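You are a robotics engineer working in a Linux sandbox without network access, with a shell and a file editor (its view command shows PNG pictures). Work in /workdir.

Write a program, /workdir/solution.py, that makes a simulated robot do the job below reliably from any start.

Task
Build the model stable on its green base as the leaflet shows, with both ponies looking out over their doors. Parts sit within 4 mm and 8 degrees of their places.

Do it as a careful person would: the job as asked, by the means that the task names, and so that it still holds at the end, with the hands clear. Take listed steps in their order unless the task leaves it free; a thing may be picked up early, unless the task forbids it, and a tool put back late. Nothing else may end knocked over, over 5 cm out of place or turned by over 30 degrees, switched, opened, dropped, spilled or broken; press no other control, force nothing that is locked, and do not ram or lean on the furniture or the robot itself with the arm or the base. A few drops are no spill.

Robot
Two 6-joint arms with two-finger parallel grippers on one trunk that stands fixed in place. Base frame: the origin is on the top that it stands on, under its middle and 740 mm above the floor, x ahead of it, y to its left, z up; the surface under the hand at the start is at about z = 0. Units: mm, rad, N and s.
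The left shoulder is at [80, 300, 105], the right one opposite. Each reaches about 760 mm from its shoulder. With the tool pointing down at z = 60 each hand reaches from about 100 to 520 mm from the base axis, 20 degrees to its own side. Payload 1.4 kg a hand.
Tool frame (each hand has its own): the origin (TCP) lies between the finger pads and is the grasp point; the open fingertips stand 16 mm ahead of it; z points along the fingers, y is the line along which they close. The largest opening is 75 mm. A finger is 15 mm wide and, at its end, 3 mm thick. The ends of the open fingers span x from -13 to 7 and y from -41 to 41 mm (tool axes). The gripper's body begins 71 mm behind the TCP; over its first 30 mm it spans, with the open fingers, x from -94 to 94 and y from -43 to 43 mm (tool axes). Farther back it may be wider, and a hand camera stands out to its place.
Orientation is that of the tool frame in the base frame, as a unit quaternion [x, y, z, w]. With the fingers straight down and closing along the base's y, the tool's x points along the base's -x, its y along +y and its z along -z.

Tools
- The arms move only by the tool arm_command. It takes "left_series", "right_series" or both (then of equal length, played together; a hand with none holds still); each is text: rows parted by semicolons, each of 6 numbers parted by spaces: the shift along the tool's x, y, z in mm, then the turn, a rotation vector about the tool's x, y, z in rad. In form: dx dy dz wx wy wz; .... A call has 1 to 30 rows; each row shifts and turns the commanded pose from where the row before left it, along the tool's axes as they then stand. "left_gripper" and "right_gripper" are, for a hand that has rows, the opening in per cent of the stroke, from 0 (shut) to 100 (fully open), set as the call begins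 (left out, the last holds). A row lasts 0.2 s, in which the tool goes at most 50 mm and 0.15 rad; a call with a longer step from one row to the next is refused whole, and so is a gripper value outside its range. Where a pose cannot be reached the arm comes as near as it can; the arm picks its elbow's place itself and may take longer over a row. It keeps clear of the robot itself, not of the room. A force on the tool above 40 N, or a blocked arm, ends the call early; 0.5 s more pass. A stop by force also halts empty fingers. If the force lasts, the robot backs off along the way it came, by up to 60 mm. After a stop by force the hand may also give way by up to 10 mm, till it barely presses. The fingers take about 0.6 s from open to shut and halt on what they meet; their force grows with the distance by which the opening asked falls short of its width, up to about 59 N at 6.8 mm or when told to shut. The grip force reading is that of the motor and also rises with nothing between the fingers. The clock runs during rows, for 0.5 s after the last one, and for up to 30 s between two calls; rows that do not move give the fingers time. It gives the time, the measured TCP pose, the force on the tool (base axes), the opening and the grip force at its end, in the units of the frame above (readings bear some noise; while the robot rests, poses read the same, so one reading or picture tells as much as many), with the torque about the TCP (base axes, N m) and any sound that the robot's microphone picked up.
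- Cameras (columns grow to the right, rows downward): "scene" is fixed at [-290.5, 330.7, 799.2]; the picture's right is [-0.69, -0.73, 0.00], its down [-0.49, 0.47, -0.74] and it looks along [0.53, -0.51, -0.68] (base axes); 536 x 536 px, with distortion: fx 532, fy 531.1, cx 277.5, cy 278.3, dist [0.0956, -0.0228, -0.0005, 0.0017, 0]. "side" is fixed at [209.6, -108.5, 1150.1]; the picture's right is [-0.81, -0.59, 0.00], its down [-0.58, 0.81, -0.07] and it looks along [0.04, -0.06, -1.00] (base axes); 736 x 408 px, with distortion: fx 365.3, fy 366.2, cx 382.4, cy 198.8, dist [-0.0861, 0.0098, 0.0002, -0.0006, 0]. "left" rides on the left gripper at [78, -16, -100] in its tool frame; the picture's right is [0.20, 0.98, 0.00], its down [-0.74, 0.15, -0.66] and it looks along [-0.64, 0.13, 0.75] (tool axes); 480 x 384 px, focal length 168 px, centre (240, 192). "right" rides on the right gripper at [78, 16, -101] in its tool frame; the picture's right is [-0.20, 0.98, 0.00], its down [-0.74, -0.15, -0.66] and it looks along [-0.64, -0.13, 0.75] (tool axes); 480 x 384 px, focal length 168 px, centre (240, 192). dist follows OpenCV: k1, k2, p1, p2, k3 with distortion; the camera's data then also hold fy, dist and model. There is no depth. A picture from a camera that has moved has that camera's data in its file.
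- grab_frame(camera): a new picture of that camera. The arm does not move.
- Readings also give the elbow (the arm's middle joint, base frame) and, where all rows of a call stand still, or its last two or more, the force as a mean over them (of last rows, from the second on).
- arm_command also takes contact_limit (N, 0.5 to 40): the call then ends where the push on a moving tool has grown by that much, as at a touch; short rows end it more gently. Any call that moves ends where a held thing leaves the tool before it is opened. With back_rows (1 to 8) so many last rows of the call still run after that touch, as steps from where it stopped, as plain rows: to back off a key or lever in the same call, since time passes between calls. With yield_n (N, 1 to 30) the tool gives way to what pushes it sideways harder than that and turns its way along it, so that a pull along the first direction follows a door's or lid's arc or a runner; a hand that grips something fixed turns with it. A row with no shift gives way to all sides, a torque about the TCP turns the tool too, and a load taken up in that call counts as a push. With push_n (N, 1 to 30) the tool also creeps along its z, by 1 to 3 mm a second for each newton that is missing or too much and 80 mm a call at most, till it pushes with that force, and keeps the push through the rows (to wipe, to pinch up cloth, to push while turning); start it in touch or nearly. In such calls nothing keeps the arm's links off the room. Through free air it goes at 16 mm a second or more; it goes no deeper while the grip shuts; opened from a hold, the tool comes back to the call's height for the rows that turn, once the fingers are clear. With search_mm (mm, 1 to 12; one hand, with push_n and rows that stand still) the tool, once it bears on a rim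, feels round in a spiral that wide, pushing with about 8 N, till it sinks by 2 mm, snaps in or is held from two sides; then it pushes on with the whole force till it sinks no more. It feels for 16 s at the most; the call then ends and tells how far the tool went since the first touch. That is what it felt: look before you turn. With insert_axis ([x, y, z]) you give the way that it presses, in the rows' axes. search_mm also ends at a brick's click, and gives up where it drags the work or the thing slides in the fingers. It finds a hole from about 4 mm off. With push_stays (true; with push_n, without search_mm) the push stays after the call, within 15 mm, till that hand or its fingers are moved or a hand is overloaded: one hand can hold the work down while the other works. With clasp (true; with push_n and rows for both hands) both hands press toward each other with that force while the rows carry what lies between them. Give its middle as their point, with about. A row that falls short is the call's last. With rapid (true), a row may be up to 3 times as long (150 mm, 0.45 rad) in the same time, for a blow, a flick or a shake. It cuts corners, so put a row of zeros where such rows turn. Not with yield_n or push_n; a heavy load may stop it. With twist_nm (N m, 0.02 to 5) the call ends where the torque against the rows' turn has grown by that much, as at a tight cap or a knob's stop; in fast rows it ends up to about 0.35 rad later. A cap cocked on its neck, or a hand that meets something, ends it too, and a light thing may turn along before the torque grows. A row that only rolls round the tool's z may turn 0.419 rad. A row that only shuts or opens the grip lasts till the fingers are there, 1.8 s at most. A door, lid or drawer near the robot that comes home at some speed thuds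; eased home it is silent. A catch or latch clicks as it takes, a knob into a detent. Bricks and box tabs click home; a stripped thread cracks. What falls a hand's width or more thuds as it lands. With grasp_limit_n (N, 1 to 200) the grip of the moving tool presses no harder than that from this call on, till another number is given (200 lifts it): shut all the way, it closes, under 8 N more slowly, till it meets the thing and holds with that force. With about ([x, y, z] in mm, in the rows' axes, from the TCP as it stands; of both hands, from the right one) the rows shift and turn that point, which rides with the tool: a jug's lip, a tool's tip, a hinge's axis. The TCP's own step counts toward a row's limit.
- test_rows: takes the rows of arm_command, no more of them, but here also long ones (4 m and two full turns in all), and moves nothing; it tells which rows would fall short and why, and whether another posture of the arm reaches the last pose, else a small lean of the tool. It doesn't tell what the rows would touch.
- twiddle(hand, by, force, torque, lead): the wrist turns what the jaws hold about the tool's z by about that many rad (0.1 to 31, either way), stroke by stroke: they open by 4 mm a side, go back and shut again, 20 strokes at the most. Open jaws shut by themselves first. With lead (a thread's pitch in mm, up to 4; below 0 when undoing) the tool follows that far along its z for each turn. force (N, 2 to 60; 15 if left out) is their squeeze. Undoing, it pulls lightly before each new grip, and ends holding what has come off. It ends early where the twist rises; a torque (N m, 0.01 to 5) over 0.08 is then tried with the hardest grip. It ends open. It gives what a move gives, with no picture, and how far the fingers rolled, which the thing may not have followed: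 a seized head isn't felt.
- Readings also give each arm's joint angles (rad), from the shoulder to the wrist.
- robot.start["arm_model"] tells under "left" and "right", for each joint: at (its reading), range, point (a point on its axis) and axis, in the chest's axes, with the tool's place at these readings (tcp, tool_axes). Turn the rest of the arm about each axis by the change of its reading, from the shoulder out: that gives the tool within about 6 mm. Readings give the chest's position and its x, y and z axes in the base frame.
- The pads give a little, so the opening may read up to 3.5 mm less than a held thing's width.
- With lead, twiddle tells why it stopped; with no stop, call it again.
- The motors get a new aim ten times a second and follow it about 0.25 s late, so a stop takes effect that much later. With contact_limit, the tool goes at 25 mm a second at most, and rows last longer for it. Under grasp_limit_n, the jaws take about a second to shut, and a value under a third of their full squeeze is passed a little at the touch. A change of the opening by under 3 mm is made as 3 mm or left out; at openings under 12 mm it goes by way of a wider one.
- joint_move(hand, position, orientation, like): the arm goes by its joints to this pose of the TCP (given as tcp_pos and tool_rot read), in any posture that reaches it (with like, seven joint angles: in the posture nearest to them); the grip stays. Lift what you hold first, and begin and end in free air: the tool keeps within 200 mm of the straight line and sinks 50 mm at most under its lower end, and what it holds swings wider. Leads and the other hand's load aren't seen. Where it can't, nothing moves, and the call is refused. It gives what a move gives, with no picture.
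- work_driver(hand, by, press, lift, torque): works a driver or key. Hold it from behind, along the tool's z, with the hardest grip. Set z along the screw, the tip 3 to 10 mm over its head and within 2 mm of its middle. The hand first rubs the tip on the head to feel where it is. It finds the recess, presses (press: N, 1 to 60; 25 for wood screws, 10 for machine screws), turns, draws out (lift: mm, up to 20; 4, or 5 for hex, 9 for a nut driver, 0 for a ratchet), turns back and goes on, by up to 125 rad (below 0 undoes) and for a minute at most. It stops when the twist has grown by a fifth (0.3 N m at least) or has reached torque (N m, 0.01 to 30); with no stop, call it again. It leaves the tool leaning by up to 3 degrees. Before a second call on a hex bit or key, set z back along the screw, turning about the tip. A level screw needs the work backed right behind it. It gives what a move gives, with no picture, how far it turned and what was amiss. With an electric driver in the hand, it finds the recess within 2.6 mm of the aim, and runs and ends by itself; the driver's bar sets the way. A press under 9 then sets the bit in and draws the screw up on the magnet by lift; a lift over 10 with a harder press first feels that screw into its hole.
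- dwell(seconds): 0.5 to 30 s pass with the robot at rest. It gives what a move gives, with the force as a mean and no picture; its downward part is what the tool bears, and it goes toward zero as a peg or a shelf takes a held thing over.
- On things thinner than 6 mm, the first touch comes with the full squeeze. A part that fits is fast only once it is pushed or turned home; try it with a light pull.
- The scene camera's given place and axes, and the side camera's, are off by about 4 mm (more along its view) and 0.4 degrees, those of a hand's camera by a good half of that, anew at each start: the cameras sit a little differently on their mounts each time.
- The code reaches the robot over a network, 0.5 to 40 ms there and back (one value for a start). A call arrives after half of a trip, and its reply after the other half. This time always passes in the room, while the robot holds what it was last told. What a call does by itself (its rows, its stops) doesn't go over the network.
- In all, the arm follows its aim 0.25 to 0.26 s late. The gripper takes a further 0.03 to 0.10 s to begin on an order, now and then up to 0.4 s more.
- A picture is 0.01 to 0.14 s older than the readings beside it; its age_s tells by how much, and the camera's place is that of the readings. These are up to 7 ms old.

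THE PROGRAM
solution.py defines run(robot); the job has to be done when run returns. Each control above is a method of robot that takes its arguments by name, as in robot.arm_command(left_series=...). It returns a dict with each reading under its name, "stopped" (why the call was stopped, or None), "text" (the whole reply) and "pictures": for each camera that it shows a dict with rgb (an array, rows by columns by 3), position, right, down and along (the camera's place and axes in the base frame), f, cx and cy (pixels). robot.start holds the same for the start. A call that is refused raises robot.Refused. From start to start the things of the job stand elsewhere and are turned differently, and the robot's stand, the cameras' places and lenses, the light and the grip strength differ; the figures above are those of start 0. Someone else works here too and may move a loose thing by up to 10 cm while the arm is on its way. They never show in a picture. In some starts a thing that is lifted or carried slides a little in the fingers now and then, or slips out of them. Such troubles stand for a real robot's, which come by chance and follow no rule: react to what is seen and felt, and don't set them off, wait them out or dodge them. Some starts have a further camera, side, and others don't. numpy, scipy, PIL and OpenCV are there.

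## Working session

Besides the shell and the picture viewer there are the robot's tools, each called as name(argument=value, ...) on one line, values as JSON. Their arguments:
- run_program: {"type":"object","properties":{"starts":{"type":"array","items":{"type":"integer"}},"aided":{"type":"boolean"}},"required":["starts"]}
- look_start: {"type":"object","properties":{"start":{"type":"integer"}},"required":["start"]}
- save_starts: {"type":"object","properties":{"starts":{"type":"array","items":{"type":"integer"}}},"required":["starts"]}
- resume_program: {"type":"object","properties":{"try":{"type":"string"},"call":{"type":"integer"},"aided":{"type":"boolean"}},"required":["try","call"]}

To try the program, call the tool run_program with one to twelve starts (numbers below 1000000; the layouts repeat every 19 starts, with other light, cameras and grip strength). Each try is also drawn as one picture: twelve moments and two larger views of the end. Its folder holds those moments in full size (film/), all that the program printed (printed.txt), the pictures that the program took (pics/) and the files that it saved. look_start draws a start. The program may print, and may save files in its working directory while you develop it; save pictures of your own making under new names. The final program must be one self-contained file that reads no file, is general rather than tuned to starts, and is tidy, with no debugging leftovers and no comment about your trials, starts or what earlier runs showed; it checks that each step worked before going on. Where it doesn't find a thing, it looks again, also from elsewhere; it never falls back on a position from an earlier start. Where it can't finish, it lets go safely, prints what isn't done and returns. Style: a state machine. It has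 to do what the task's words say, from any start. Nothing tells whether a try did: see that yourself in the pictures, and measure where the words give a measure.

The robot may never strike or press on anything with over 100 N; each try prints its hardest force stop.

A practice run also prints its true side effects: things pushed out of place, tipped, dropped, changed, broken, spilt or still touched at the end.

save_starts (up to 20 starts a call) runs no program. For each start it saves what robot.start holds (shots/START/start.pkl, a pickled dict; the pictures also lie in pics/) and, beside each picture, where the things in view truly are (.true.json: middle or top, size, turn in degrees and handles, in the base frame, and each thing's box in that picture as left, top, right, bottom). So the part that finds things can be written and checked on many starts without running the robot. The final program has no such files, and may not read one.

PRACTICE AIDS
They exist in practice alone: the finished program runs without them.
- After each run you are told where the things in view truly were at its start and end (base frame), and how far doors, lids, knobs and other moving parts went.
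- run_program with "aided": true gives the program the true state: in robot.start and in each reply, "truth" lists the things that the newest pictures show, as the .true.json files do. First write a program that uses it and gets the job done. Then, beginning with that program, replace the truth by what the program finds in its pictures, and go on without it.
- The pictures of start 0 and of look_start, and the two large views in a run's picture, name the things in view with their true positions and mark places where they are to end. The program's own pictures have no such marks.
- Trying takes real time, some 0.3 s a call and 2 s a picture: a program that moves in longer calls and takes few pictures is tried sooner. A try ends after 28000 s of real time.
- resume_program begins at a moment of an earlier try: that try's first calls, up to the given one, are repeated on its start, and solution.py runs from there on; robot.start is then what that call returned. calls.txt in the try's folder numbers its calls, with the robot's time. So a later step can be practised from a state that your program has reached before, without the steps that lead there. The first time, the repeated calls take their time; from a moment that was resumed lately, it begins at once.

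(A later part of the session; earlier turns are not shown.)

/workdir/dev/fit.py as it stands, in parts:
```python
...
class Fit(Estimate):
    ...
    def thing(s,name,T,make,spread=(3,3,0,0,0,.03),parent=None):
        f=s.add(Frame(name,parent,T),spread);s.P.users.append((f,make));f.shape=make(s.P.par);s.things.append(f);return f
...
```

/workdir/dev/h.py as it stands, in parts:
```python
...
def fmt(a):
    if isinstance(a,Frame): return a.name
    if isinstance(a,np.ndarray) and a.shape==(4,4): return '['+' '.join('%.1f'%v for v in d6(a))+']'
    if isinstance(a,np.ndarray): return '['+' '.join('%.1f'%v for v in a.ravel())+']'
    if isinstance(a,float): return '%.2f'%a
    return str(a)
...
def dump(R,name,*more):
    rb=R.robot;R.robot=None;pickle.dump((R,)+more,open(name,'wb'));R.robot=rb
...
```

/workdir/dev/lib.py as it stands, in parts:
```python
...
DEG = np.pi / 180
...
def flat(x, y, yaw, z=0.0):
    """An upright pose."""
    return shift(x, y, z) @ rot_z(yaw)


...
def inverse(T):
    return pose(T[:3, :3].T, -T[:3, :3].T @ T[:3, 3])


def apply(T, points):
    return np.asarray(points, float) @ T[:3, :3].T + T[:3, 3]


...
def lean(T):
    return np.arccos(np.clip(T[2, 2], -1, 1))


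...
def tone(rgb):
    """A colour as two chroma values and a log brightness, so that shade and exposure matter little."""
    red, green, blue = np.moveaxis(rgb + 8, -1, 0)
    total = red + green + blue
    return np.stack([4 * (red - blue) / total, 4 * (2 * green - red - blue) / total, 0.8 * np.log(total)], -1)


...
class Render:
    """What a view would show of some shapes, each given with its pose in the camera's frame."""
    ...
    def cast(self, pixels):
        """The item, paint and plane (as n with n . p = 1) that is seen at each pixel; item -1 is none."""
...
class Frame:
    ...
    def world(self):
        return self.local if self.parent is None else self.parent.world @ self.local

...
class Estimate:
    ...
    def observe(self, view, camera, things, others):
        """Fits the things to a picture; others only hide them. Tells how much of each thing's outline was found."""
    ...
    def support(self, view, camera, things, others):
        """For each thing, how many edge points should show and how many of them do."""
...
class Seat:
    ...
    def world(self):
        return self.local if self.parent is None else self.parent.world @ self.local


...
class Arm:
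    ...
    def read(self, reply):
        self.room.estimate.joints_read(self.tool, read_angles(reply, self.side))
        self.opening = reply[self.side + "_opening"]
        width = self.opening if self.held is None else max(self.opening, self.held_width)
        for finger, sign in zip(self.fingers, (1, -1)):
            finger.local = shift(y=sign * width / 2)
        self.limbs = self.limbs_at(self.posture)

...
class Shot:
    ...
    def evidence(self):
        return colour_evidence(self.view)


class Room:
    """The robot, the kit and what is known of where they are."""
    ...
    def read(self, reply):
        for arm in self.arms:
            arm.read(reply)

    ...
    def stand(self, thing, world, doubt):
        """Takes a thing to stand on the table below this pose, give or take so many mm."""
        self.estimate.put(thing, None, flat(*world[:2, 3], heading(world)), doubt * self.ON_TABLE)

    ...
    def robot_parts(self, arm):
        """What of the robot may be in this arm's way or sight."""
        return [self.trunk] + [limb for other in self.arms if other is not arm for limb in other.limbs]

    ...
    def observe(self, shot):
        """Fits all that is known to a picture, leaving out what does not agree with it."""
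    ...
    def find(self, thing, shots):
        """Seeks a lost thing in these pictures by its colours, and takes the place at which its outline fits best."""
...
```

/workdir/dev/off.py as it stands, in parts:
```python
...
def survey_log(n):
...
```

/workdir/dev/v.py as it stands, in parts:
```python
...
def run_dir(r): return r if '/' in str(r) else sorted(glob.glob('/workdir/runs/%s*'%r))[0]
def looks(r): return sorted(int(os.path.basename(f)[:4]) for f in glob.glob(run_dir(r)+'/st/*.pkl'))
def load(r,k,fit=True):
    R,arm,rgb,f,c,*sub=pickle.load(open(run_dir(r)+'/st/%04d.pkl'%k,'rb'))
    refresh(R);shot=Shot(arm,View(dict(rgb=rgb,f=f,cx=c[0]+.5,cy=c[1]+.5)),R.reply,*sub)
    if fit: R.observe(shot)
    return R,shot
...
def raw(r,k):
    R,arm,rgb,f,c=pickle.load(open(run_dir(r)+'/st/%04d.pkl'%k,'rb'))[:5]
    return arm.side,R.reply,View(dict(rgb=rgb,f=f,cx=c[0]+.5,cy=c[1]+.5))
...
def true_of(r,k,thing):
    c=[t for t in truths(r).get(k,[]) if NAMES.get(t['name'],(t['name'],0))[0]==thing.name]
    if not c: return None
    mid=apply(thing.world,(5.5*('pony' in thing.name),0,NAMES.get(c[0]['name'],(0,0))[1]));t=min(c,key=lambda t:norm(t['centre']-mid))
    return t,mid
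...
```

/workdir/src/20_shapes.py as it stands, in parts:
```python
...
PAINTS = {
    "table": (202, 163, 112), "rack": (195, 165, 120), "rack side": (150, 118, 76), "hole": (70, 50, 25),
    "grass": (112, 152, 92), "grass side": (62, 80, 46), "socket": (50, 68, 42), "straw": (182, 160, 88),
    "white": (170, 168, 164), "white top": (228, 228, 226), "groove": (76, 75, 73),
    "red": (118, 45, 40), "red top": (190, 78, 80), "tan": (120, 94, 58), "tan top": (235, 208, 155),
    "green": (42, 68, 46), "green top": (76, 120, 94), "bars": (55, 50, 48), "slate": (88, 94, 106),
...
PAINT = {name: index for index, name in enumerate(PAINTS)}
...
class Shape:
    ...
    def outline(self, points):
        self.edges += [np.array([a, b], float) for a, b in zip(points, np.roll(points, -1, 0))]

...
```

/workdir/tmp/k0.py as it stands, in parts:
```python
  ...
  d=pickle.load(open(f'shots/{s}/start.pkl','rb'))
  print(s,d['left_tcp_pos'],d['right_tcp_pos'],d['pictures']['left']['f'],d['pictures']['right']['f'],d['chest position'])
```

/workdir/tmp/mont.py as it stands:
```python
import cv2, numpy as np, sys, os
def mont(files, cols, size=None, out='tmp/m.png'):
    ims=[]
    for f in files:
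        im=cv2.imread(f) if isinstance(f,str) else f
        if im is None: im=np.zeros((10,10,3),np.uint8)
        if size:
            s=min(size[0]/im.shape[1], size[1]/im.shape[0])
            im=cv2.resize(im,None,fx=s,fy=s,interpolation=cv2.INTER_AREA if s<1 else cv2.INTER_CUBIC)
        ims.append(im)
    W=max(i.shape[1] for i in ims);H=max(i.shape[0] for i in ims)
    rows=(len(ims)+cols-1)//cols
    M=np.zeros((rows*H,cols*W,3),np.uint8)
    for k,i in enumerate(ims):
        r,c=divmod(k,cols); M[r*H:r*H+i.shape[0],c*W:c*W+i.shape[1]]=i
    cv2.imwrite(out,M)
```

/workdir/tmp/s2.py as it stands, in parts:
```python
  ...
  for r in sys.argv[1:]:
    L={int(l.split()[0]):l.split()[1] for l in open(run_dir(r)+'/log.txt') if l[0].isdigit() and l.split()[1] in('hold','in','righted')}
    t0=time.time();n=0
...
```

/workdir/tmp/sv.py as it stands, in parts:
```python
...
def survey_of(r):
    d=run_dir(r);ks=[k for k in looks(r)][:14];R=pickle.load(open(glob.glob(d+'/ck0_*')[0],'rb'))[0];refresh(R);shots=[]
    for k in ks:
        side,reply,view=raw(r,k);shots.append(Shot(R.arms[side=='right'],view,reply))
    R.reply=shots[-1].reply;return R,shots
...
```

View /workdir/tmp/m.png

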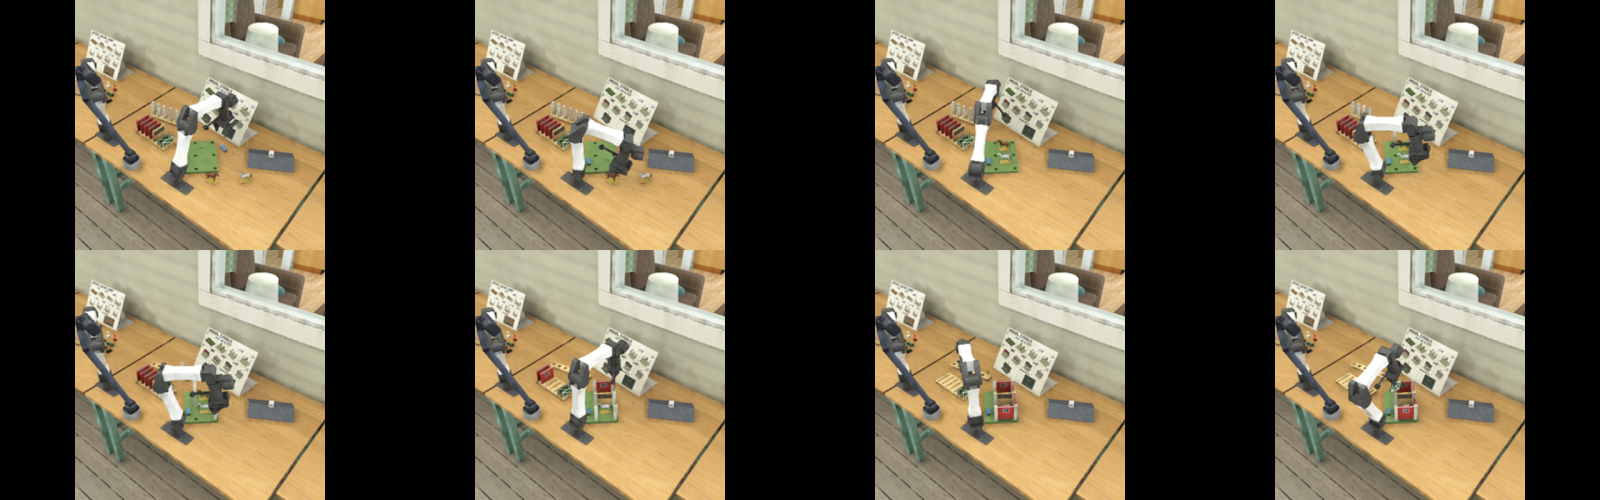

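```bash
cd /workdir; for d in runs/0{26,29,30,35}*; do echo -n "$(basename $d):$(ls $d/st 2>/dev/null | wc -l) "; done; echo; cat > tmp/slips2.py <<'E'
from v import *
Room.note=lambda *a:0
np.set_printoptions(precision=1,suppress=True)
for r in sys.argv[1:]:
    L=open(run_dir(r)+'/log.txt').read().split('\n');ks=looks(r)
    takes=[int(l.split()[0]) for l in L if ' in hand ' in l];holds=[int(l.split()[0]) for l in L if ' hold ' in l]
    for a in takes:
        b=min([k for k in holds if k>a],default=None)
        if b is None: continue
        k0=max(k for k in ks if k<a)
        out=[]
        for k in (a,b):
            R,shot=load(r,k);arm=shot.arm;t=arm.held
            if t is None: break
            x=true_of(r,k,t)
            if x is None: break
            if k==a:
                R0,arm0,*_=pickle.load(open(run_dir(r)+'/st/%04d.pkl'%k0,'rb'));t0=R0.things[R.things.index(t)];x0=true_of(r,k0,t0)
                if x0 is None: break
                local0=inverse(arm0.tool.world)@t0.world;c0=apply(inverse(arm0.tool.world),x0[0]['centre'])
            c=apply(inverse(arm.tool.world),x[0]['centre'])
            out.append((c-c0,x[0].get('tilt'),lean(arm.tool.world@local0)/DEG,lean(t.world)/DEG,apply(inverse(arm.tool.world),x[1])-c))
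        if len(out)==2 and (max(norm(o[0][[0,2]]) for o in out)>3 or abs(out[1][1]-out[1][2])>2.5):
            print(r[4:],t.name[:5],a,'c0',fmt(c0[[0,2]]),' | '.join('slid %s tilt true %d unslid %.0f est %.0f err %s'%(fmt(o[0][[0,2]]),o[1],o[2],o[3],fmt(o[4][[0,2]])) for o in out))
E
./r tmp/slips2.py 035_start232 035_start234 035_start242 035_start235
```

```text
026_start100:19 026_start101:208 026_start102:248 026_start104:108 026_start105:19 026_start106:416 026_start107:243 026_start108:287 026_start109:107 026_start111:54 029_start114:216 029_start116:319 029_start118:186 029_start123:151 030_start191:14 030_start193:18 030_start195:18 030_start196:14 030_start197:18 030_start199:20 035_start232:307 035_start234:563 035_start235:432 035_start242:418 
start232 brown 135 c0 [-5.6 9.3] slid [-0.4 -1.3] tilt true 0 unslid 0 est 0 err [-2.2 1.2] | slid [-2.1 3.7] tilt true 18 unslid 14 est 12 err [-8.8 -0.2]
start232 post 185 c0 [8.2 15.7] slid [-1.1 -1.5] tilt true 1 unslid 0 est 1 err [-0.1 2.8] | slid [-3.1 -2.4] tilt true 22 unslid 22 est 22 err [-0.3 0.0]
start232 wall 532 c0 [-2.2 9.7] slid [-2.3 -2.1] tilt true 0 unslid 0 est 0 err [1.3 0.6] | slid [1.3 -2.1] tilt true 5 unslid 5 est 5 err [-2.3 0.5]
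start232 wall 581 c0 [0.9 8.6] slid [2.2 4.9] tilt true 2 unslid 1 est 1 err [2.1 0.1] | slid [2.2 4.5] tilt true 7 unslid 5 est 5 err [2.3 -0.1]
start234 post 179 c0 [14.5 14.4] slid [-0.7 -1.1] tilt true 0 unslid 0 est 0 err [-2.3 3.1] | slid [-3.6 0.9] tilt true 22 unslid 23 est 21 err [-0.4 -0.0]
start234 post 250 c0 [13.6 12.3] slid [-2.4 -0.9] tilt true 1 unslid 1 est 0 err [-1.6 2.1] | slid [-4.1 1.6] tilt true 23 unslid 23 est 22 err [0.0 -0.3]
start234 post 292 c0 [11.4 10.2] slid [2.3 2.0] tilt true 0 unslid 0 est 1 err [-1.4 1.0] | slid [2.8 3.7] tilt true 23 unslid 24 est 23 err [-1.9 -1.1]
start234 post 328 c0 [18.1 8.7] slid [-1.3 0.6] tilt true 0 unslid 0 est 1 err [-1.9 1.2] | slid [-1.7 2.9] tilt true 23 unslid 23 est 23 err [-1.4 -0.9]
start234 post 399 c0 [5.1 17.2] slid [2.1 -0.5] tilt true 0 unslid 0 est 0 err [-0.2 1.5] | slid [2.5 1.7] tilt true 23 unslid 23 est 23 err [-0.3 -0.7]
start234 wall 483 c0 [0.5 7.5] slid [0.0 -0.3] tilt true 1 unslid 1 est 1 err [-0.2 -0.6] | slid [2.4 1.8] tilt true 9 unslid 5 est 10 err [-1.2 -0.2]
start234 wall 576 c0 [12.4 3.3] slid [-3.0 -3.2] tilt true 0 unslid 0 est 1 err [-1.0 0.9] | slid [-2.1 -2.8] tilt true 7 unslid 7 est 6 err [-1.8 0.6]
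start234 door 705 c0 [-23.3 26.6] slid [-0.5 -0.6] tilt true 0 unslid 0 est 0 err [0.4 0.2] | slid [3.3 4.6] tilt true 1 unslid 6 est 6 err [-3.4 -4.9]
start242 brown 104 c0 [13.8 5.0] slid [-1.8 -4.6] tilt true 0 unslid 1 est 0 err [-2.0 -0.7] | slid [-4.0 -4.9] tilt true 14 unslid 14 est 14 err [0.2 -0.5]
start242 grey  139 c0 [11.8 5.4] slid [-2.1 -0.6] tilt true 0 unslid 0 est 0 err [-0.3 0.2] | slid [-2.4 -1.9] tilt true 14 unslid 14 est 14 err [0.0 1.1]
start242 post 175 c0 [2.4 17.2] slid [-0.4 0.3] tilt true 11 unslid 0 est 12 err [-1.8 2.0] | slid [-2.2 1.2] tilt true 23 unslid 16 est 22 err [-1.5 0.2]
start242 post 240 c0 [9.4 15.1] slid [-1.1 -0.3] tilt true 1 unslid 1 est 1 err [-3.0 1.7] | slid [-3.5 0.8] tilt true 23 unslid 24 est 23 err [-0.6 0.6]
start242 post 273 c0 [11.8 14.3] slid [0.1 0.9] tilt true 1 unslid 1 est 1 err [-3.3 1.0] | slid [-1.9 2.6] tilt true 23 unslid 23 est 23 err [-1.3 -0.4]
start242 post 307 c0 [10.2 13.8] slid [-0.7 0.8] tilt true 1 unslid 1 est 2 err [-1.1 2.7] | slid [-2.3 2.3] tilt true 23 unslid 23 est 22 err [0.4 0.6]
start242 post 339 c0 [9.2 12.4] slid [4.2 -3.0] tilt true 1 unslid 1 est 3 err [-2.3 3.4] | slid [1.9 -0.1] tilt true 24 unslid 26 est 23 err [-0.1 0.8]
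start235 grey  159 c0 [7.5 7.9] slid [-0.1 -2.0] tilt true 1 unslid 0 est 1 err [0.6 1.2] | slid [3.8 -2.0] tilt true 14 unslid 13 est 14 err [-1.8 -0.5]
start235 wall 830 c0 [0.9 8.5] slid [-2.8 -1.3] tilt true 0 unslid 1 est 0 err [0.2 -0.0] | slid [-1.0 -2.1] tilt true 5 unslid 5 est 5 err [-1.3 0.4]
```

```bash
cd /workdir; cat tmp/sv.py; head -20 runs/035_start235/log.txt | cut -c1-150; python -c "
import json;L=json.load(open('tmp/layouts.json'))
for n in L: print(n,{k[:6]:[round(x) for x in v] for k,v in L[n].items() if k in('base','roof','post rack','panel rack','trough')})"; cat > tmp/a.py <<'E'
from v import *
r='035_start235'
ks=looks(r)[:14]
mont([raw(r,k)[2].rgb[:,:,::-1].astype('u1') for k in ks[7:14]],4,(400,320))
E
./r tmp/a.py
```

```text
# replays the survey of a run and compares with the layout table
from v import *
import json
L=json.load(open('/workdir/tmp/layouts.json'))
class Rb: pass
def survey_of(r):
    d=run_dir(r);ks=[k for k in looks(r)][:14];R=pickle.load(open(glob.glob(d+'/ck0_*')[0],'rb'))[0];refresh(R);shots=[]
    for k in ks:
        side,reply,view=raw(r,k);shots.append(Shot(R.arms[side=='right'],view,reply))
    R.reply=shots[-1].reply;return R,shots
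def seek_all(room,shots):
    for thing in room.loose*2:
        if thing in room.lost and room.find(thing,shots) and thing in (room.panel_rack,room.roof,room.leaflet):
            for shot in shots: room.observe(shot)
    for shot in shots: room.observe(shot)
def verdict(R,n):
    out=[]
    for t in R.loose:
        e=xyh(t.world)-L[str(n%19)][t.name];p=360/t.kind.turns;e[2]=(e[2]+p/2)%p-p/2
        if t in R.lost: out.append(t.name+' LOST')
        elif norm(e[:2])>12 or abs(e[2])>8: out.append(t.name+fmt(e))
    return out
if __name__=='__main__':
    for r in sys.argv[1:]:
      for d in sorted(glob.glob('/workdir/runs/%s*'%r)):
        t0=time.time();R,shots=survey_of(d);seek_all(R,shots);print(d[-12:],verdict(R,int(d.split('start')[-1])),'%.0fs'%(time.time()-t0),flush=True)
0 > survey cpu 1 rss 91 t 0
33 TROUBLE not found: roof
33 > recover cpu 40 rss 433 t 61
33 > survey cpu 40 rss 433 t 61
63 TROUBLE not found: roof
63 > recover cpu 54 rss 433 t 148
63 > survey cpu 54 rss 433 t 148
93 > arrange cpu 68 rss 433 t 218
95 refit base 0.98 0.98
95 inspect base 464 458 464 458
95 rehearse [394.1 -349.6 0.0 -0.0 -0.0 -53.4] 75.77
95 rehearse [404.4 -375.9 0.0 -0.0 -0.0 -59.1] 79.11
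95 rehearse [404.6 -350.3 0.0 -0.0 -0.0 -65.4] 174.47
100 take base [1.9 1.8 0.9 -0.2 0.3 -0.2] 395 395 395 395
102 take base [-0.6 0.3 -3.4 -0.6 0.1 0.0] 395 395 395 395
104 take base [0.1 -0.9 -0.6 0.2 -0.1 -0.1] 371 371 371 371
106 opening 57.2
108 drag base [-3.1 0.5 -0.0 0.0 0.0 -1.9]
112 > choose cpu 85 rss 433 t 272
112 > plan cpu 85 rss 433 t 272
0 {'base': [254, -214, 2], 'panel ': [246, 65, -10], 'roof': [367, -515, -97], 'post r': [449, 26, -87], 'trough': [190, -652, -11]}
1 {'base': [278, -263, -161], 'panel ': [270, 71, -9], 'roof': [500, -612, -110], 'post r': [412, 130, -98], 'trough': [85, -504, -107]}
2 {'base': [321, 209, -177], 'panel ': [239, 562, 12], 'roof': [360, -59, 89], 'post r': [429, 590, -94], 'trough': [154, -222, 141]}
3 {'base': [361, -159, 177], 'panel ': [245, 163, -17], 'roof': [565, -510, 149], 'post r': [454, 177, -100], 'trough': [265, -528, -158]}
4 {'base': [283, -317, 13], 'panel ': [221, -27, 22], 'roof': [538, -612, 34], 'post r': [376, 9, -91], 'trough': [261, -528, -102]}
5 {'base': [270, 246, -89], 'panel ': [222, 585, 32], 'roof': [519, -49, 75], 'post r': [457, 552, -104], 'trough': [219, -196, -64]}
6 {'base': [292, -253, -89], 'panel ': [254, 63, -3], 'roof': [532, -619, -60], 'post r': [428, 118, -81], 'trough': [440, -345, 65]}
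7 {'base': [415, -298, -92], 'panel ': [188, -39, 22], 'roof': [393, -633, -177], 'post r': [364, 92, -94], 'trough': [324, -504, 97]}
8 {'base': [279, 204, -86], 'panel ': [198, 509, 13], 'roof': [416, -161, 3], 'post r': [337, 550, -86], 'trough': [116, -48, 18]}
9 {'base': [322, -256, 178], 'panel ': [163, 14, 12], 'roof': [418, -537, -85], 'post r': [413, 47, -66], 'trough': [302, -732, 161]}
10 {'base': [334, -265, 88], 'panel ': [269, 75, 7], 'roof': [556, -638, -72], 'post r': [447, 74, -107], 'trough': [89, -656, 76]}
11 {'base': [308, -241, -179], 'panel ': [280, 104, 8], 'roof': [451, -616, 35], 'post r': [471, 74, -91], 'trough': [238, -653, 138]}
12 {'base': [272, -262, 11], 'panel ': [246, 34, 19], 'roof': [552, -619, -166], 'post r': [443, 53, -94], 'trough': [296, -459, -103]}
13 {'base': [316, -250, -98], 'panel ': [295, 47, 1], 'roof': [550, -578, -42], 'post r': [440, 92, -93], 'trough': [355, -644, 104]}
14 {'base': [350, 222, -170], 'panel ': [250, 579, 22], 'roof': [526, -153, -134], 'post r': [407, 541, -88], 'trough': [272, 10, -177]}
16 {'base': [355, -239, 180], 'panel ': [265, 42, -9], 'roof': [468, -621, 97], 'post r': [419, 72, -81], 'trough': [173, -607, -9]}
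17 {'base': [309, 168, -169], 'panel ': [196, 511, 17], 'roof': [345, -172, -97], 'post r': [416, 561, -84], 'trough': [46, -115, 21]}
18 {'base': [292, 185, 179], 'panel ': [139, 522, 21], 'roof': [379, -179, -179], 'post r': [335, 582, -80], 'trough': [361, -9, -35]}
```

View /workdir/tmp/m.png

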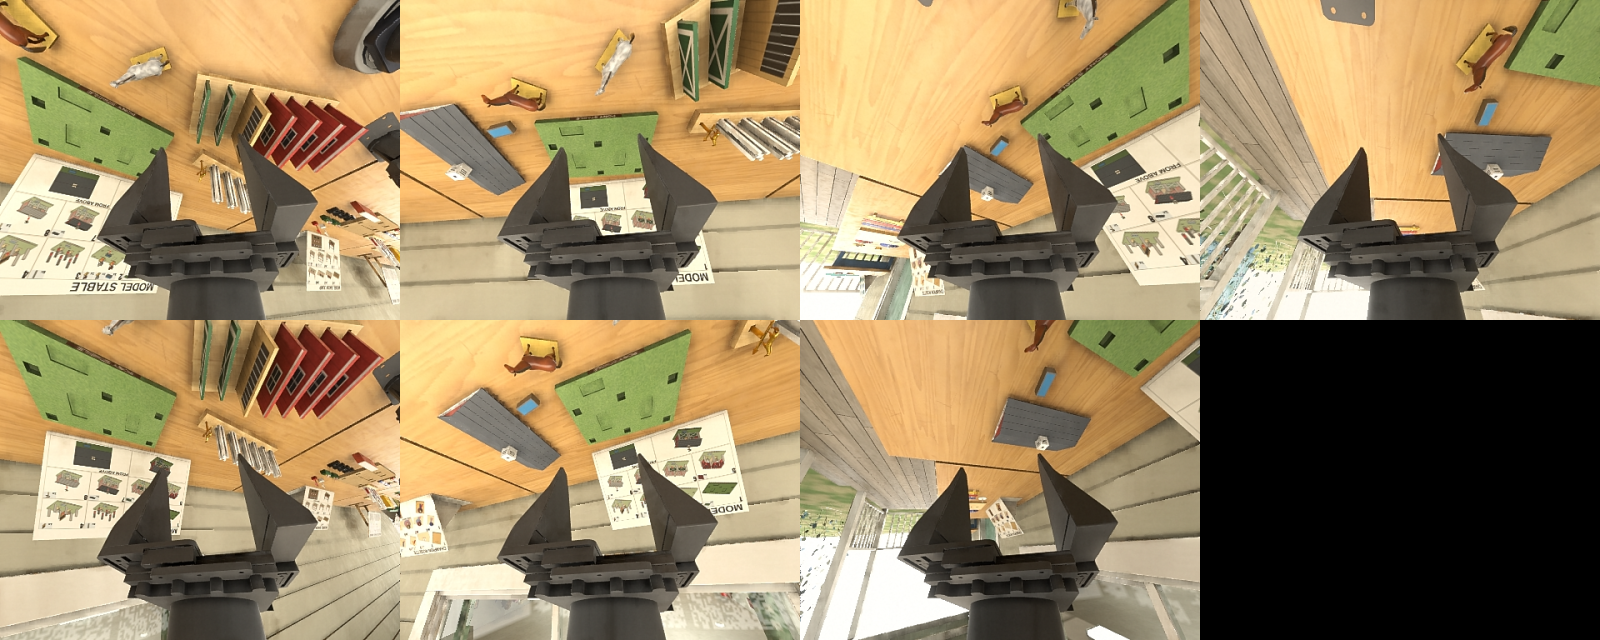

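```bash
cd /workdir; cat > tmp/a.py <<'E'
from sv import *
r='035_start235'
R,shots=survey_of(r)
print([ (s.arm.side,s.reply[s.arm.side+'_opening']) for s in shots][::7], pickle.load(open('shots/7/start.pkl','rb'))['right_tcp_pos'])
_t=Room.try_place
def tp(s,thing,place,searches):
    m=_t(s,thing,place,searches);print('  try',thing.name,fmt(place*[1,1,1/DEG]),'->',fmt(m[1]*[1,1,1/DEG]),'merit %.0f'%m[0],[ (i,*map(int,sh.outline(thing))) for i,sh in enumerate(shots) if thing in sh.support and sh.support[thing][0]]);return m
Room.try_place=tp
for t in R.loose[:3]:
    print(t.name,R.find(t,shots))
    if t is R.panel_rack:
        for s in shots: R.observe(s)
c=COLOUR[PAINT['slate']]
mont([cv2.cvtColor(((s.evidence[c]+1)*127).astype('u1'),8) for s in shots[7:]],4,(400,320))
s=shots[13];print(s.view.rgb[125:135,285:295].mean((0,1)),s.view.rgb[40:60,200:220].mean((0,1)),tone(s.view.rgb[125:135,285:295]).mean((0,1)),tone(s.view.rgb[40:60,200:220]).mean((0,1)),PAINTS['table'],PAINTS['slate'])
E
./r tmp/a.py; sed -n 1,30p src/20_shapes.py
```

```text
[('left', 29.7), ('right', 75.1)] [399.8, -294.6, 119.8]
  try base [430.9 -293.5 87.7] -> [415.8 -296.5 88.0] merit 19913 [(7, 332, 196), (9, 363, 167), (12, 327, 188)]
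  try base [431.0 -299.6 -90.5] -> [415.8 -297.8 -92.0] merit 46060 [(7, 327, 300), (9, 372, 339), (12, 313, 270)]
  try base [419.7 -308.4 88.0] -> [414.8 -298.6 88.0] merit 22535 [(7, 332, 196), (9, 401, 224), (12, 327, 188)]
base True
  try panel rack [185.1 -39.2 22.6] -> [188.0 -38.4 22.6] merit 22803 [(7, 129, 125), (8, 88, 85), (11, 97, 96)]
  try panel rack [112.5 84.1 -149.0] -> [114.9 101.5 -158.5] merit 819 [(0, 124, 5), (4, 3, 3), (7, 106, 15), (8, 88, 85), (11, 97, 96)]
  try panel rack [142.9 70.0 202.6] -> [144.1 70.0 -157.6] merit 4483 [(0, 124, 5), (4, 2, 2), (7, 113, 58), (8, 88, 85), (11, 116, 45)]
panel rack True
  try roof [747.4 -386.6 130.3] -> [747.4 -386.6 130.3] merit -0 []
  try roof [752.7 -370.4 313.9] -> [752.7 -370.4 -46.1] merit 0 []
  try roof [750.1 -341.7 -142.7] -> [750.1 -341.7 -142.7] merit 0 []
  try roof [758.6 -340.5 31.5] -> [758.6 -340.5 31.5] merit 0 []
  try roof [738.8 -378.6 310.3] -> [738.8 -378.6 -49.7] merit -0 []
roof False
[93.7 91.2 85.5] [224.1 171.4 107.1] [0.1 0.  4.5] [0.9 0.1 5. ] (202, 163, 112) (88, 94, 106)
# ---------------------------------------------------------------- shapes

PAINTS = {
    "table": (202, 163, 112), "rack": (195, 165, 120), "rack side": (150, 118, 76), "hole": (70, 50, 25),
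    "grass": (112, 152, 92), "grass side": (62, 80, 46), "socket": (50, 68, 42), "straw": (182, 160, 88),
    "white": (170, 168, 164), "white top": (228, 228, 226), "groove": (76, 75, 73),
    "red": (118, 45, 40), "red top": (190, 78, 80), "tan": (120, 94, 58), "tan top": (235, 208, 155),
    "green": (42, 68, 46), "green top": (76, 120, 94), "bars": (55, 50, 48), "slate": (88, 94, 106),
    "water": (105, 165, 220), "zinc": (195, 197, 203), "zinc side": (80, 72, 60), "gold": (150, 110, 25),
    "finger": (56, 56, 57), "paper": (205, 203, 195), "brown coat": (105, 52, 28), "grey coat": (170, 167, 162),
    "unknown": (128, 128, 128),
}
PAINT = {name: index for index, name in enumerate(PAINTS)}
ROUGH = PAINT["brown coat"]  # From this paint on, faces are too inexact to have edges that count.


class Shape:
    """Painted faces (a corner and two sides, turning left when seen from outside), edges, and boxes that fill it."""

    def __init__(self):
        self.faces, self.three, self.paints, self.edges, self.solids = [], [], [], [], []
        self.corners = self.telling = None

    def face(self, corner, u, v, paint, three=False):
        self.faces.append(np.array([corner, u, v], float))
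        self.three.append(three)
        self.paints.append(PAINT[paint])

    def outline(self, points):
        self.edges += [np.array([a, b], float) for a, b in zip(points, np.roll(points, -1, 0))]
```

View /workdir/tmp/m.png

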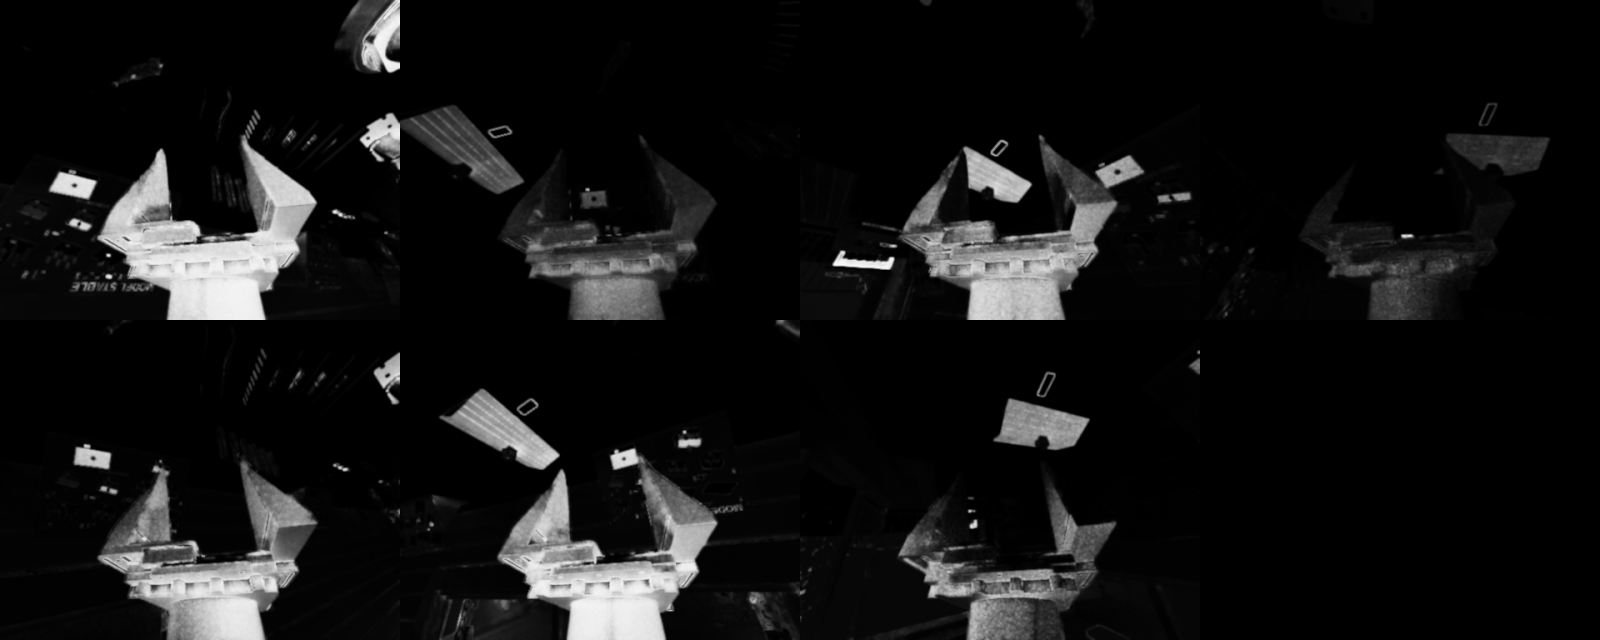

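```bash
cd /workdir; sed -n 1,60p src/30_vision.py; ls runs/014_start0 runs/015_start* -d; ls runs/014_start0; cat dev/off.py | head -40
```

```text
# ---------------------------------------------------------------- pictures

class View:
    """One picture with its lens."""

    def __init__(self, picture):
        self.rgb = picture["rgb"].astype(np.float32)
        self.focal = picture["f"]
        self.centre = np.array([picture["cx"], picture["cy"]]) - 0.5
        self.size = np.array(self.rgb.shape[1::-1])

    def project(self, points):
        return points[..., :2] / points[..., 2:] * self.focal + self.centre

    def rays(self, pixels):
        return np.concatenate([(pixels - self.centre) / self.focal, np.ones(pixels.shape[:-1] + (1,))], -1)

    def inside(self, pixels, border=3):
        return np.all((pixels > border) & (pixels < self.size - 1 - border), -1)

    def colours(self, pixels):
        grid = pixels.reshape(len(pixels), -1, 2).astype(np.float32)
        found = cv2.remap(self.rgb, grid, None, cv2.INTER_LINEAR, borderMode=cv2.BORDER_REPLICATE)
        return found.reshape(pixels.shape[:-1] + (3,))


def tone(rgb):
    """A colour as two chroma values and a log brightness, so that shade and exposure matter little."""
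    red, green, blue = np.moveaxis(rgb + 8, -1, 0)
    total = red + green + blue
    return np.stack([4 * (red - blue) / total, 4 * (2 * green - red - blue) / total, 0.8 * np.log(total)], -1)


TONES = tone(np.array(list(PAINTS.values()), float))


class Render:
    """What a view would show of some shapes, each given with its pose in the camera's frame."""
    NEAR = 20.0

    def __init__(self, view, items):
        self.view, self.items, self.parts = view, items, []
        for index, (shape, T) in enumerate(items):
            faces = shape.faces @ T[:3, :3].T
            faces[:, 0] += T[:3, 3]
            corners = apply(T, shape.corners)
            front = np.linalg.det(faces) < -1e-3
            if corners[:, 2].max() < self.NEAR or not front.any():
                continue
            outline = view.project(corners) if corners[:, 2].min() > 1 else np.array([[-1e9, -1e9], [1e9, 1e9]])
            planes = np.linalg.inv(faces[front].transpose(0, 2, 1)).astype(np.float32)
            self.parts.append((index, outline.min(0), outline.max(0), planes, shape.three[front], shape.paints[front]))

    def cast(self, pixels):
        """The item, paint and plane (as n with n . p = 1) that is seen at each pixel; item -1 is none."""
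        rays = self.view.rays(pixels).astype(np.float32)
        nearness, planes = np.zeros(len(rays)), np.zeros((len(rays), 3))
        items, paints = np.full(len(rays), -1), np.full(len(rays), PAINT["unknown"])
        for index, low, high, faces, three, paint in self.parts:
            chosen = np.nonzero(np.all((pixels >= low) & (pixels <= high), 1))[0]
runs/014_start0
runs/015_start10
runs/015_start11
runs/015_start12
runs/015_start13
runs/015_start14
runs/015_start16
runs/015_start17
runs/015_start18
calls.txt
film.png
printed.txt
solution.py
survey.pkl
# offline helpers on the survey logs
import sys,glob,pickle,time,os
os.environ.setdefault('OPENBLAS_NUM_THREADS','1')
sys.path.insert(0,'/workdir/dev');sys.path.insert(0,'/workdir/tmp')
from lib import *
from truth import truth
from mont import mont
np.set_printoptions(precision=1,suppress=True,linewidth=170)
ALL=[n for n in range(19) if n!=15]
def down(p,yaw,tilt): return shift(*p)@rot_z(yaw)@rot_y(np.pi-tilt)
def d6(T): return untwist(T)*[1,1,1,1/DEG,1/DEG,1/DEG]
def xyh(T): return np.r_[T[:2,3],heading(T)/DEG]
def fake(start,h,q,op):
    r=dict(start);s=-SIDES[h]
    r[h+'_joint angles']=[s*q[0],q[1],0,q[2],q[3],s*q[4]+np.pi/2,s*q[5]];r[h+'_opening']=op;return r
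class Rb: pass
def survey_log(n):
    L=pickle.load(open(glob.glob('/workdir/runs/01[345]_start%d/survey.pkl'%n)[0],'rb'))
    st=pickle.load(open('/workdir/shots/%d/start.pkl'%n,'rb'));st={k:v for k,v in st.items() if k!='pictures'};out=[];r=st
    if n==7: L=[L[i] for i in (0,1,2,3,6,7,8,9,10,11,12,15,16,17)]
    rb=Rb();rb.start=st;R=Room(rb)
    for i,(h,q,op,p) in enumerate(L):
        if i==7: r=fake(r,'left',solve(SHOULDERS['left'],shift(60,300)@rot_z(60*DEG)@down((200,0,200),0,15*DEG)),30)
        r=fake(r,h,q,op);out.append(Shot(R.arms[h=='right'],View(p),r));out[-1].i=i
    R.reply=fake(r,'right',solve(SHOULDERS['right'],shift(60,-300)@rot_z(-60*DEG)@down((200,0,200),0,15*DEG)),30)
    return R,out
def overlay(R,shot,sc=2,crop=None,label='',allpts=False):
    arm,view=shot.arm,shot.view;R.read(shot.reply)
    edges=R.estimate.expected_edges(view,arm.camera,R.known()+arm.fingers,[R.table,arm.limbs[-1]]+R.robot_parts(arm))
    im=cv2.resize(view.rgb[...,::-1].astype('u1'),None,fx=sc,fy=sc,interpolation=cv2.INTER_CUBIC)
    P=lambda uv:tuple(np.round(((uv+.5)*sc-.5)*8).astype(int).tolist())
    if len(edges.item):
        edges.scan(2);off,q=edges.locate(np.zeros(len(edges.item)),1.5)
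        for uv,o,g in zip(view.project(edges.points),off,q):
            cv2.circle(im,P(uv),6,(255,0,255) if abs(o)<1 and g>.25 else (255,255,0),-1,cv2.LINE_AA,3)
    for f in (allpts or []):
        E=apply(inverse(arm.camera.world)@f.world,f.shape.edges)
        for a,b in E[(E[:,:,2]>10).all(1)]: cv2.line(im,P(view.project(a)),P(view.project(b)),(0,0,255),1,cv2.LINE_AA,3)
    x,y,w,h=crop or (0,0,480,270);im=im[int(y*sc):int((y+h)*sc),int(x*sc):int((x+w)*sc)].copy();cv2.putText(im,str(label),(5,20),0,.7,(0,0,255),2);return im
```

```bash
cd /workdir; cat > tmp/surveys.py <<'E'
from sv import *
import off
Room.note=lambda *a:0
def all_surveys(which=None):
    for n in off.ALL:
        if which is None or which(n): yield (n,)+off.survey_log(n)
    for d in sorted(glob.glob('/workdir/runs/0*_start*')):
        n=int(d.split('start')[-1])
        if len(glob.glob(d+'/st/*'))>=14 and glob.glob(d+'/ck0_*') and int(os.path.basename(d)[:3])>=26 and (which is None or which(n)):
            try: yield (n,)+survey_of(d)
            except Exception as e: print(d,'skip',repr(e)[:80])
E
cat > tmp/a.py <<'E'
from surveys import *
out=[]
part=int(sys.argv[1])
for n,R,shots in all_surveys(lambda n:n%2==part):
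    for t in R.loose:
        R.stand(t,flat(*np.array(L[str(n%19)][t.name])*[1,1,DEG]),3)
    R.lost.clear()
    for s in shots: R.observe(s)
    for i,s in enumerate(shots):
        R.read(s.reply);arm=s.arm;back=inverse(arm.camera.world)
        fr=R.things+arm.fingers+[R.table,arm.limbs[-1]]+R.robot_parts(arm)
        rows,cols=np.mgrid[0:384:2,0:480:2]
        item,paint,_=Render(s.view,[(f.shape,back@f.world) for f in fr]).cast(np.column_stack([cols.ravel(),rows.ravel()]))
        paint=paint.reshape(rows.shape);rgb=cv2.GaussianBlur(s.view.rgb,(3,3),.7)[::2,::2];d={}
        for name,p in PAINT.items():
            m=cv2.erode((paint==p).astype('u1'),np.ones((2,2)))>0
            if m.sum()>6: d[name]=(np.median(rgb[m],0),m.sum())
        d['body']=(np.median(s.view.rgb[270:380,215:300].reshape(-1,3),0),999)
        out.append((n,i,d))
pickle.dump(out,open('tmp/tones%d.pkl'%part,'wb'));print(len(out))
E
(./r tmp/a.py 0 & ./r tmp/a.py 1; wait) 2>&1 | tail -20
```

```text
196
252
```

```bash
cd /workdir; cat > tmp/a.py <<'E'
from v import *
np.set_printoptions(precision=2,suppress=True)
D=pickle.load(open('tmp/tones0.pkl','rb'))+pickle.load(open('tmp/tones1.pkl','rb'))
print(sorted(set(n for n,_,_ in D)))
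def gain(d,how):
    tb=np.array(PAINTS['table'])/d['table'][0];g=d['body'][0];b=g.mean()/g;f=d['finger'][0];f=f.mean()/f
    lum=tb[1]
    return dict(raw=np.ones(3),table=tb,body=b*lum,finger=f*lum,mix=np.sqrt(tb*b*lum),tbchroma=tb/lum,bodyonly=b)[how]
for p in ('slate','white','grey coat','water','grass','red','straw','gold','brown coat','table','paper'):
    print(p)
    for how in ('raw','table','body','finger'):
        T=np.array([tone(d[p][0]*gain(d,how)) for n,i,d in D if p in d and 'table' in d and d[p][1]>(10 if p in('gold','water','straw') else 30)])
        print('   %-7s'%how,len(T),np.median(T,0),'5-95%',np.percentile(T,[3,97],axis=0).T.ravel())
E
./r tmp/a.py
```

```text
[0, 1, 2, 3, 4, 5, 6, 7, 8, 9, 10, 11, 12, 13, 14, 16, 17, 18, 100, 101, 102, 104, 105, 106, 107, 108, 109, 111, 232, 234, 235, 242]
slate
   raw     235 [-0.07  0.    4.65] 5-95% [-0.28  0.13 -0.07  0.06  4.44  4.81]
   table   235 [-0.14 -0.05  4.65] 5-95% [-0.24  0.08 -0.1   0.05  4.49  4.74]
   body    235 [-0.11 -0.03  4.64] 5-95% [-0.26  0.01 -0.09  0.01  4.48  4.73]
   finger  235 [-0.22 -0.05  4.64] 5-95% [-0.36 -0.11 -0.12 -0.01  4.48  4.73]
white
   raw     311 [0.19 0.05 4.97] 5-95% [-0.05  0.49 -0.06  0.12  4.68  5.15]
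   table   311 [ 0.1  -0.    4.97] 5-95% [-0.03  0.35 -0.11  0.09  4.75  5.13]
   body    311 [0.14 0.02 4.96] 5-95% [-0.02  0.4  -0.11  0.07  4.74  5.11]
   finger  311 [0.02 0.01 4.96] 5-95% [-0.13  0.28 -0.09  0.07  4.74  5.11]
grey coat
   raw     130 [0.17 0.05 4.94] 5-95% [-0.02  0.53 -0.02  0.15  4.72  5.14]
   table   130 [0.13 0.   4.94] 5-95% [-0.04  0.45 -0.06  0.13  4.75  5.06]
   body    130 [0.11 0.01 4.93] 5-95% [-0.05  0.42 -0.06  0.14  4.74  5.05]
   finger  130 [0.02 0.   4.93] 5-95% [-0.16  0.3  -0.07  0.13  4.74  5.05]
water
   raw     128 [-0.79  0.14  4.94] 5-95% [-1.03 -0.44  0.02  0.23  4.78  5.12]
   table   128 [-0.83  0.07  4.93] 5-95% [-1.02 -0.44 -0.03  0.22  4.75  5.08]
   body    128 [-0.87  0.07  4.92] 5-95% [-1.05 -0.49 -0.06  0.17  4.77  5.08]
   finger  128 [-0.99  0.02  4.93] 5-95% [-1.16 -0.59 -0.1   0.12  4.78  5.08]
grass
   raw     253 [0.36 0.9  4.81] 5-95% [0.18 0.49 0.83 0.94 4.69 4.95]
   table   253 [0.29 0.85 4.8 ] 5-95% [0.22 0.46 0.8  0.92 4.66 4.88]
   body    253 [0.32 0.87 4.79] 5-95% [0.25 0.37 0.81 0.92 4.65 4.86]
   finger  253 [0.22 0.87 4.79] 5-95% [0.14 0.28 0.82 0.92 4.65 4.86]
red
   raw     240 [ 1.45 -1.14  4.24] 5-95% [ 0.93  1.74 -1.33 -0.82  3.93  4.58]
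   table   240 [ 1.4  -1.16  4.23] 5-95% [ 1.    1.68 -1.34 -0.84  3.94  4.53]
   body    240 [ 1.42 -1.15  4.22] 5-95% [ 1.03  1.66 -1.34 -0.83  3.95  4.52]
   finger  240 [ 1.32 -1.11  4.21] 5-95% [ 0.92  1.57 -1.29 -0.81  3.92  4.51]
straw
   raw     208 [0.92 0.39 4.83] 5-95% [0.75 1.08 0.27 0.48 4.66 4.99]
   table   208 [0.88 0.37 4.82] 5-95% [0.72 1.05 0.23 0.43 4.67 4.93]
   body    208 [0.88 0.38 4.81] 5-95% [0.73 0.96 0.23 0.45 4.65 4.92]
   finger  208 [0.78 0.4  4.8 ] 5-95% [0.65 0.88 0.28 0.48 4.65 4.91]
gold
   raw     28 [1.57 0.26 4.55] 5-95% [1.04 1.89 0.09 0.41 4.37 4.76]
   table   28 [1.59 0.26 4.55] 5-95% [1.04 1.86 0.09 0.4  4.44 4.7 ]
   body    28 [1.62 0.26 4.54] 5-95% [1.06 1.86 0.11 0.45 4.44 4.7 ]
   finger  28 [1.52 0.31 4.53] 5-95% [0.96 1.82 0.12 0.45 4.42 4.69]
brown coat
   raw     138 [ 1.03 -0.32  4.5 ] 5-95% [ 0.76  1.37 -0.43 -0.08  4.28  4.73]
   table   138 [ 1.01 -0.33  4.48] 5-95% [ 0.72  1.3  -0.44 -0.11  4.26  4.67]
   body    138 [ 1.01 -0.33  4.47] 5-95% [ 0.65  1.23 -0.43 -0.11  4.26  4.67]
   finger  138 [ 0.92 -0.3   4.47] 5-95% [ 0.59  1.13 -0.38 -0.11  4.25  4.66]
table
   raw     448 [0.78 0.13 4.97] 5-95% [0.55 0.93 0.05 0.21 4.81 5.13]
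   table   448 [0.72 0.1  4.97] 5-95% [0.72 0.72 0.1  0.1  4.97 4.97]
   body    448 [0.73 0.11 4.96] 5-95% [0.51 0.83 0.04 0.17 4.95 4.98]
   finger  448 [0.62 0.13 4.96] 5-95% [0.37 0.74 0.05 0.19 4.94 4.97]
paper
   raw     301 [0.14 0.08 5.15] 5-95% [-0.05  0.28  0.03  0.13  4.96  5.3 ]
   table   301 [0.05 0.02 5.16] 5-95% [-0.05  0.26 -0.03  0.1   4.96  5.27]
   body    301 [0.09 0.05 5.15] 5-95% [-0.04  0.17 -0.    0.1   4.95  5.25]
   finger  301 [-0.02  0.04  5.15] 5-95% [-0.14  0.06 -0.02  0.08  4.95  5.25]
```

```bash
cd /workdir; awk '$1>=688 && $1<=745' runs/035_start242/log.txt | cut -c1-150; echo ...; awk '$1>=811 && $1<=935' runs/035_start242/log.txt | grep -v "refit\|take\|hover\| > " | cut -c1-150
```

```text
688 refit roof 0.88 0.88
688 inspect roof 177 161 177 161
688 ===== roof [0.0 25.0] right True [43.8 0.0 45.3 -0.0 -136.0 -0.0] 4.19
688 > pick cpu 207 rss 427 t 1040
693 take roof [2.9 -1.3 2.0 0.1 0.4 0.4] 157 153 157 153
695 take roof [-3.1 -0.8 -2.1 0.2 -0.4 -0.1] 157 153 157 153
697 take roof [-3.0 -0.5 -1.7 0.3 -0.6 -0.2] 150 145 150 145
699 take roof [0.6 0.6 -0.6 -0.2 0.1 -0.2] 157 147 157 147
701 opening 25.6
703 in hand roof [-1.0 0.1 0.4 0.1 -0.4 0.1] 157 152 opening 25.6
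703 > place cpu 209 rss 427 t 1054
703 set
703 signs [1.0 -1.0]
707 refit roof 0.87 0.87
707 hold [42.5 0.1 46.1 0.2 -136.4 -0.1] 145 130 0 0
709 hover [-0.4 2.8 -3.0 -5.0] [2.5 2.8 0.4] top 14.8
711 hover [2.2 4.5 1.6 -4.6] [3.1 2.3 -0.1] top 18.7
713 hover [1.7 1.1 5.0 -1.9] [3.7 1.9 0.0] top 21.6
715 dip [3.3 3.3 -3.3 -2.9] [3.9 1.7 -0.2] top 13.1
717 push [-2.9 -2.3 -2.9 1.8] [3.5 1.8 0.0] top 13.0
719 righted [-2.6 -1.5 -3.1 0.8] [0.7 -0.1 0.2] top -1.3
721 righted [-2.5 -2.8 -2.7 1.8] [0.8 -0.2 0.2] top -0.7
723 righted [-2.8 -2.5 -2.6 1.8] [0.9 -0.2 0.2] top -0.6
723 RETRY
725 refit roof 0.84 0.85
725 hold [42.6 0.1 46.0 0.1 -136.5 -0.1] 137 119 0 0
727 hover [1.9 3.8 3.2 -3.6] [2.8 1.6 -0.1] top 16.5
729 dip [4.4 4.6 3.3 -3.9] [3.9 1.1 -0.3] top 17.1
731 push [-2.0 -3.1 2.9 1.1] [4.2 1.4 0.3] top 18.7
731 RETRY
733 refit roof 0.87 0.87
733 hold [42.6 0.1 46.0 0.1 -136.5 -0.1] 146 131 0 0
735 hover [2.6 3.6 4.6 -4.2] [3.9 2.3 -0.0] top 23.5
737 dip [5.2 6.2 -2.3 -5.2] [3.6 1.8 -0.3] top 13.7
739 push [-2.6 -1.7 -4.5 0.9] [3.3 2.0 0.1] top 11.7
741 righted [-2.1 -0.9 -2.4 1.8] [0.8 -0.2 -0.2] top -0.5
743 righted [-1.3 -2.3 -1.4 2.7] [0.9 -0.6 -0.1] top 0.6
745 righted [-1.4 -2.1 -1.0 2.5] [0.9 -0.5 -0.1] top 1.1
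745 RETRY
...
811 inspect roof 204 169 204 169
811 ===== roof [0.0 25.0] left True [29.6 0.0 55.6 174.7 -0.0 -43.5] 1.98
826 opening 26.0
828 in hand roof [-1.2 0.0 -2.4 0.0 0.2 -0.3] 198 193 opening 26.0
828 set
828 signs [-1.0 -1.0]
831 hold [28.5 -0.2 53.1 -174.4 0.5 43.8] 178 168 0 0
837 dip [1.9 1.4 -4.2 -3.4] [3.6 -2.1 -0.3] top 13.1
839 push [-2.4 -2.4 -4.3 0.5] [3.2 -1.8 -0.3] top 10.6
841 righted [2.6 -3.7 -0.2 2.2] [0.5 1.4 -0.4] top 1.0
843 righted [1.7 -4.2 -0.5 2.4] [0.5 1.3 -0.4] top 0.7
845 righted [2.0 -3.1 -1.2 2.5] [0.5 1.2 -0.2] top -0.1
845 RETRY
847 hold [28.4 -0.1 53.2 -174.4 0.5 43.8] 183 173 0 0
853 dip [1.9 1.1 -4.6 -3.4] [3.4 -2.1 -0.4] top 12.4
855 push [-1.8 -3.1 -4.1 0.7] [3.6 -1.8 -0.5] top 11.7
857 righted [3.4 -3.9 -0.4 2.1] [0.4 1.4 -0.4] top 0.5
859 righted [1.8 -3.3 -0.8 2.2] [0.3 1.3 -0.3] top -0.2
861 righted [2.5 -1.6 -0.8 1.9] [0.3 1.3 0.1] top -0.1
861 RETRY
863 hold [28.4 -0.1 53.2 -174.4 0.5 43.8] 183 170 0 0
867 dip [2.5 2.8 -3.2 -3.2] [3.6 -1.8 0.0] top 12.9
869 push [-1.6 -3.0 -5.5 0.7] [3.3 -1.9 -0.4] top 10.4
871 righted [3.8 -4.0 -0.2 2.4] [0.5 1.4 -0.4] top 1.0
873 righted [2.9 -4.3 -0.2 2.0] [0.4 1.4 -0.5] top 0.7
875 righted [3.4 -2.6 -0.4 2.3] [0.4 1.4 -0.1] top 0.5
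875 RETRY
877 hold [28.4 -0.1 53.2 -174.4 0.5 43.9] 180 170 0 0
881 dip [2.6 3.8 -4.4 -4.1] [3.4 -2.0 0.0] top 11.8
883 push [-1.5 -3.5 -5.4 2.4] [3.4 -1.9 -0.1] top 10.5
885 righted [1.1 -3.4 -5.6 2.0] [0.1 0.3 -0.3] top -5.5
887 lower [0.9 -0.0 -5.8 1.3] [0.2 0.1 0.3] top -5.4
891 left roof [-0.0 0.0 -0.5 -0.1 0.0 -0.0] 173 158
893 inspect vane 18 13 154 149
893 ===== vane [0.0 0.0] left True [32.6 0.0 38.1 166.9 -0.0 -67.4] 3.11
904 opening 4.4
906 TRACK vane 0.14 [-5.9 0.0 -2.6 0.0 1.7 0.0]
906 in hand vane [0.5 0.1 5.6 0.2 -1.8 -0.3] 35 32 opening 4.4
906 set
906 signs [0.0 0.0]
909 hold [31.7 -0.1 44.5 -167.8 0.3 64.6] 20 19 146 137
919 dip [-0.6 -0.1 -2.8 -0.1] [0.2 0.4 0.0] top -2.8
921 lower [-1.9 0.8 -2.7 0.8] [2.3 1.9 0.0] top -2.7
921 STICKS
924 lower [-4.0 3.2 -2.7 3.2] [2.4 2.0 0.2] top -2.7
924 STICKS
927 lower [-3.8 3.4 -2.7 3.4] [2.3 1.9 0.2] top -2.7
927 STICKS
928 RETRY
930 hold [33.3 0.1 41.5 -167.5 0.5 65.4] 26 25 147 140
```

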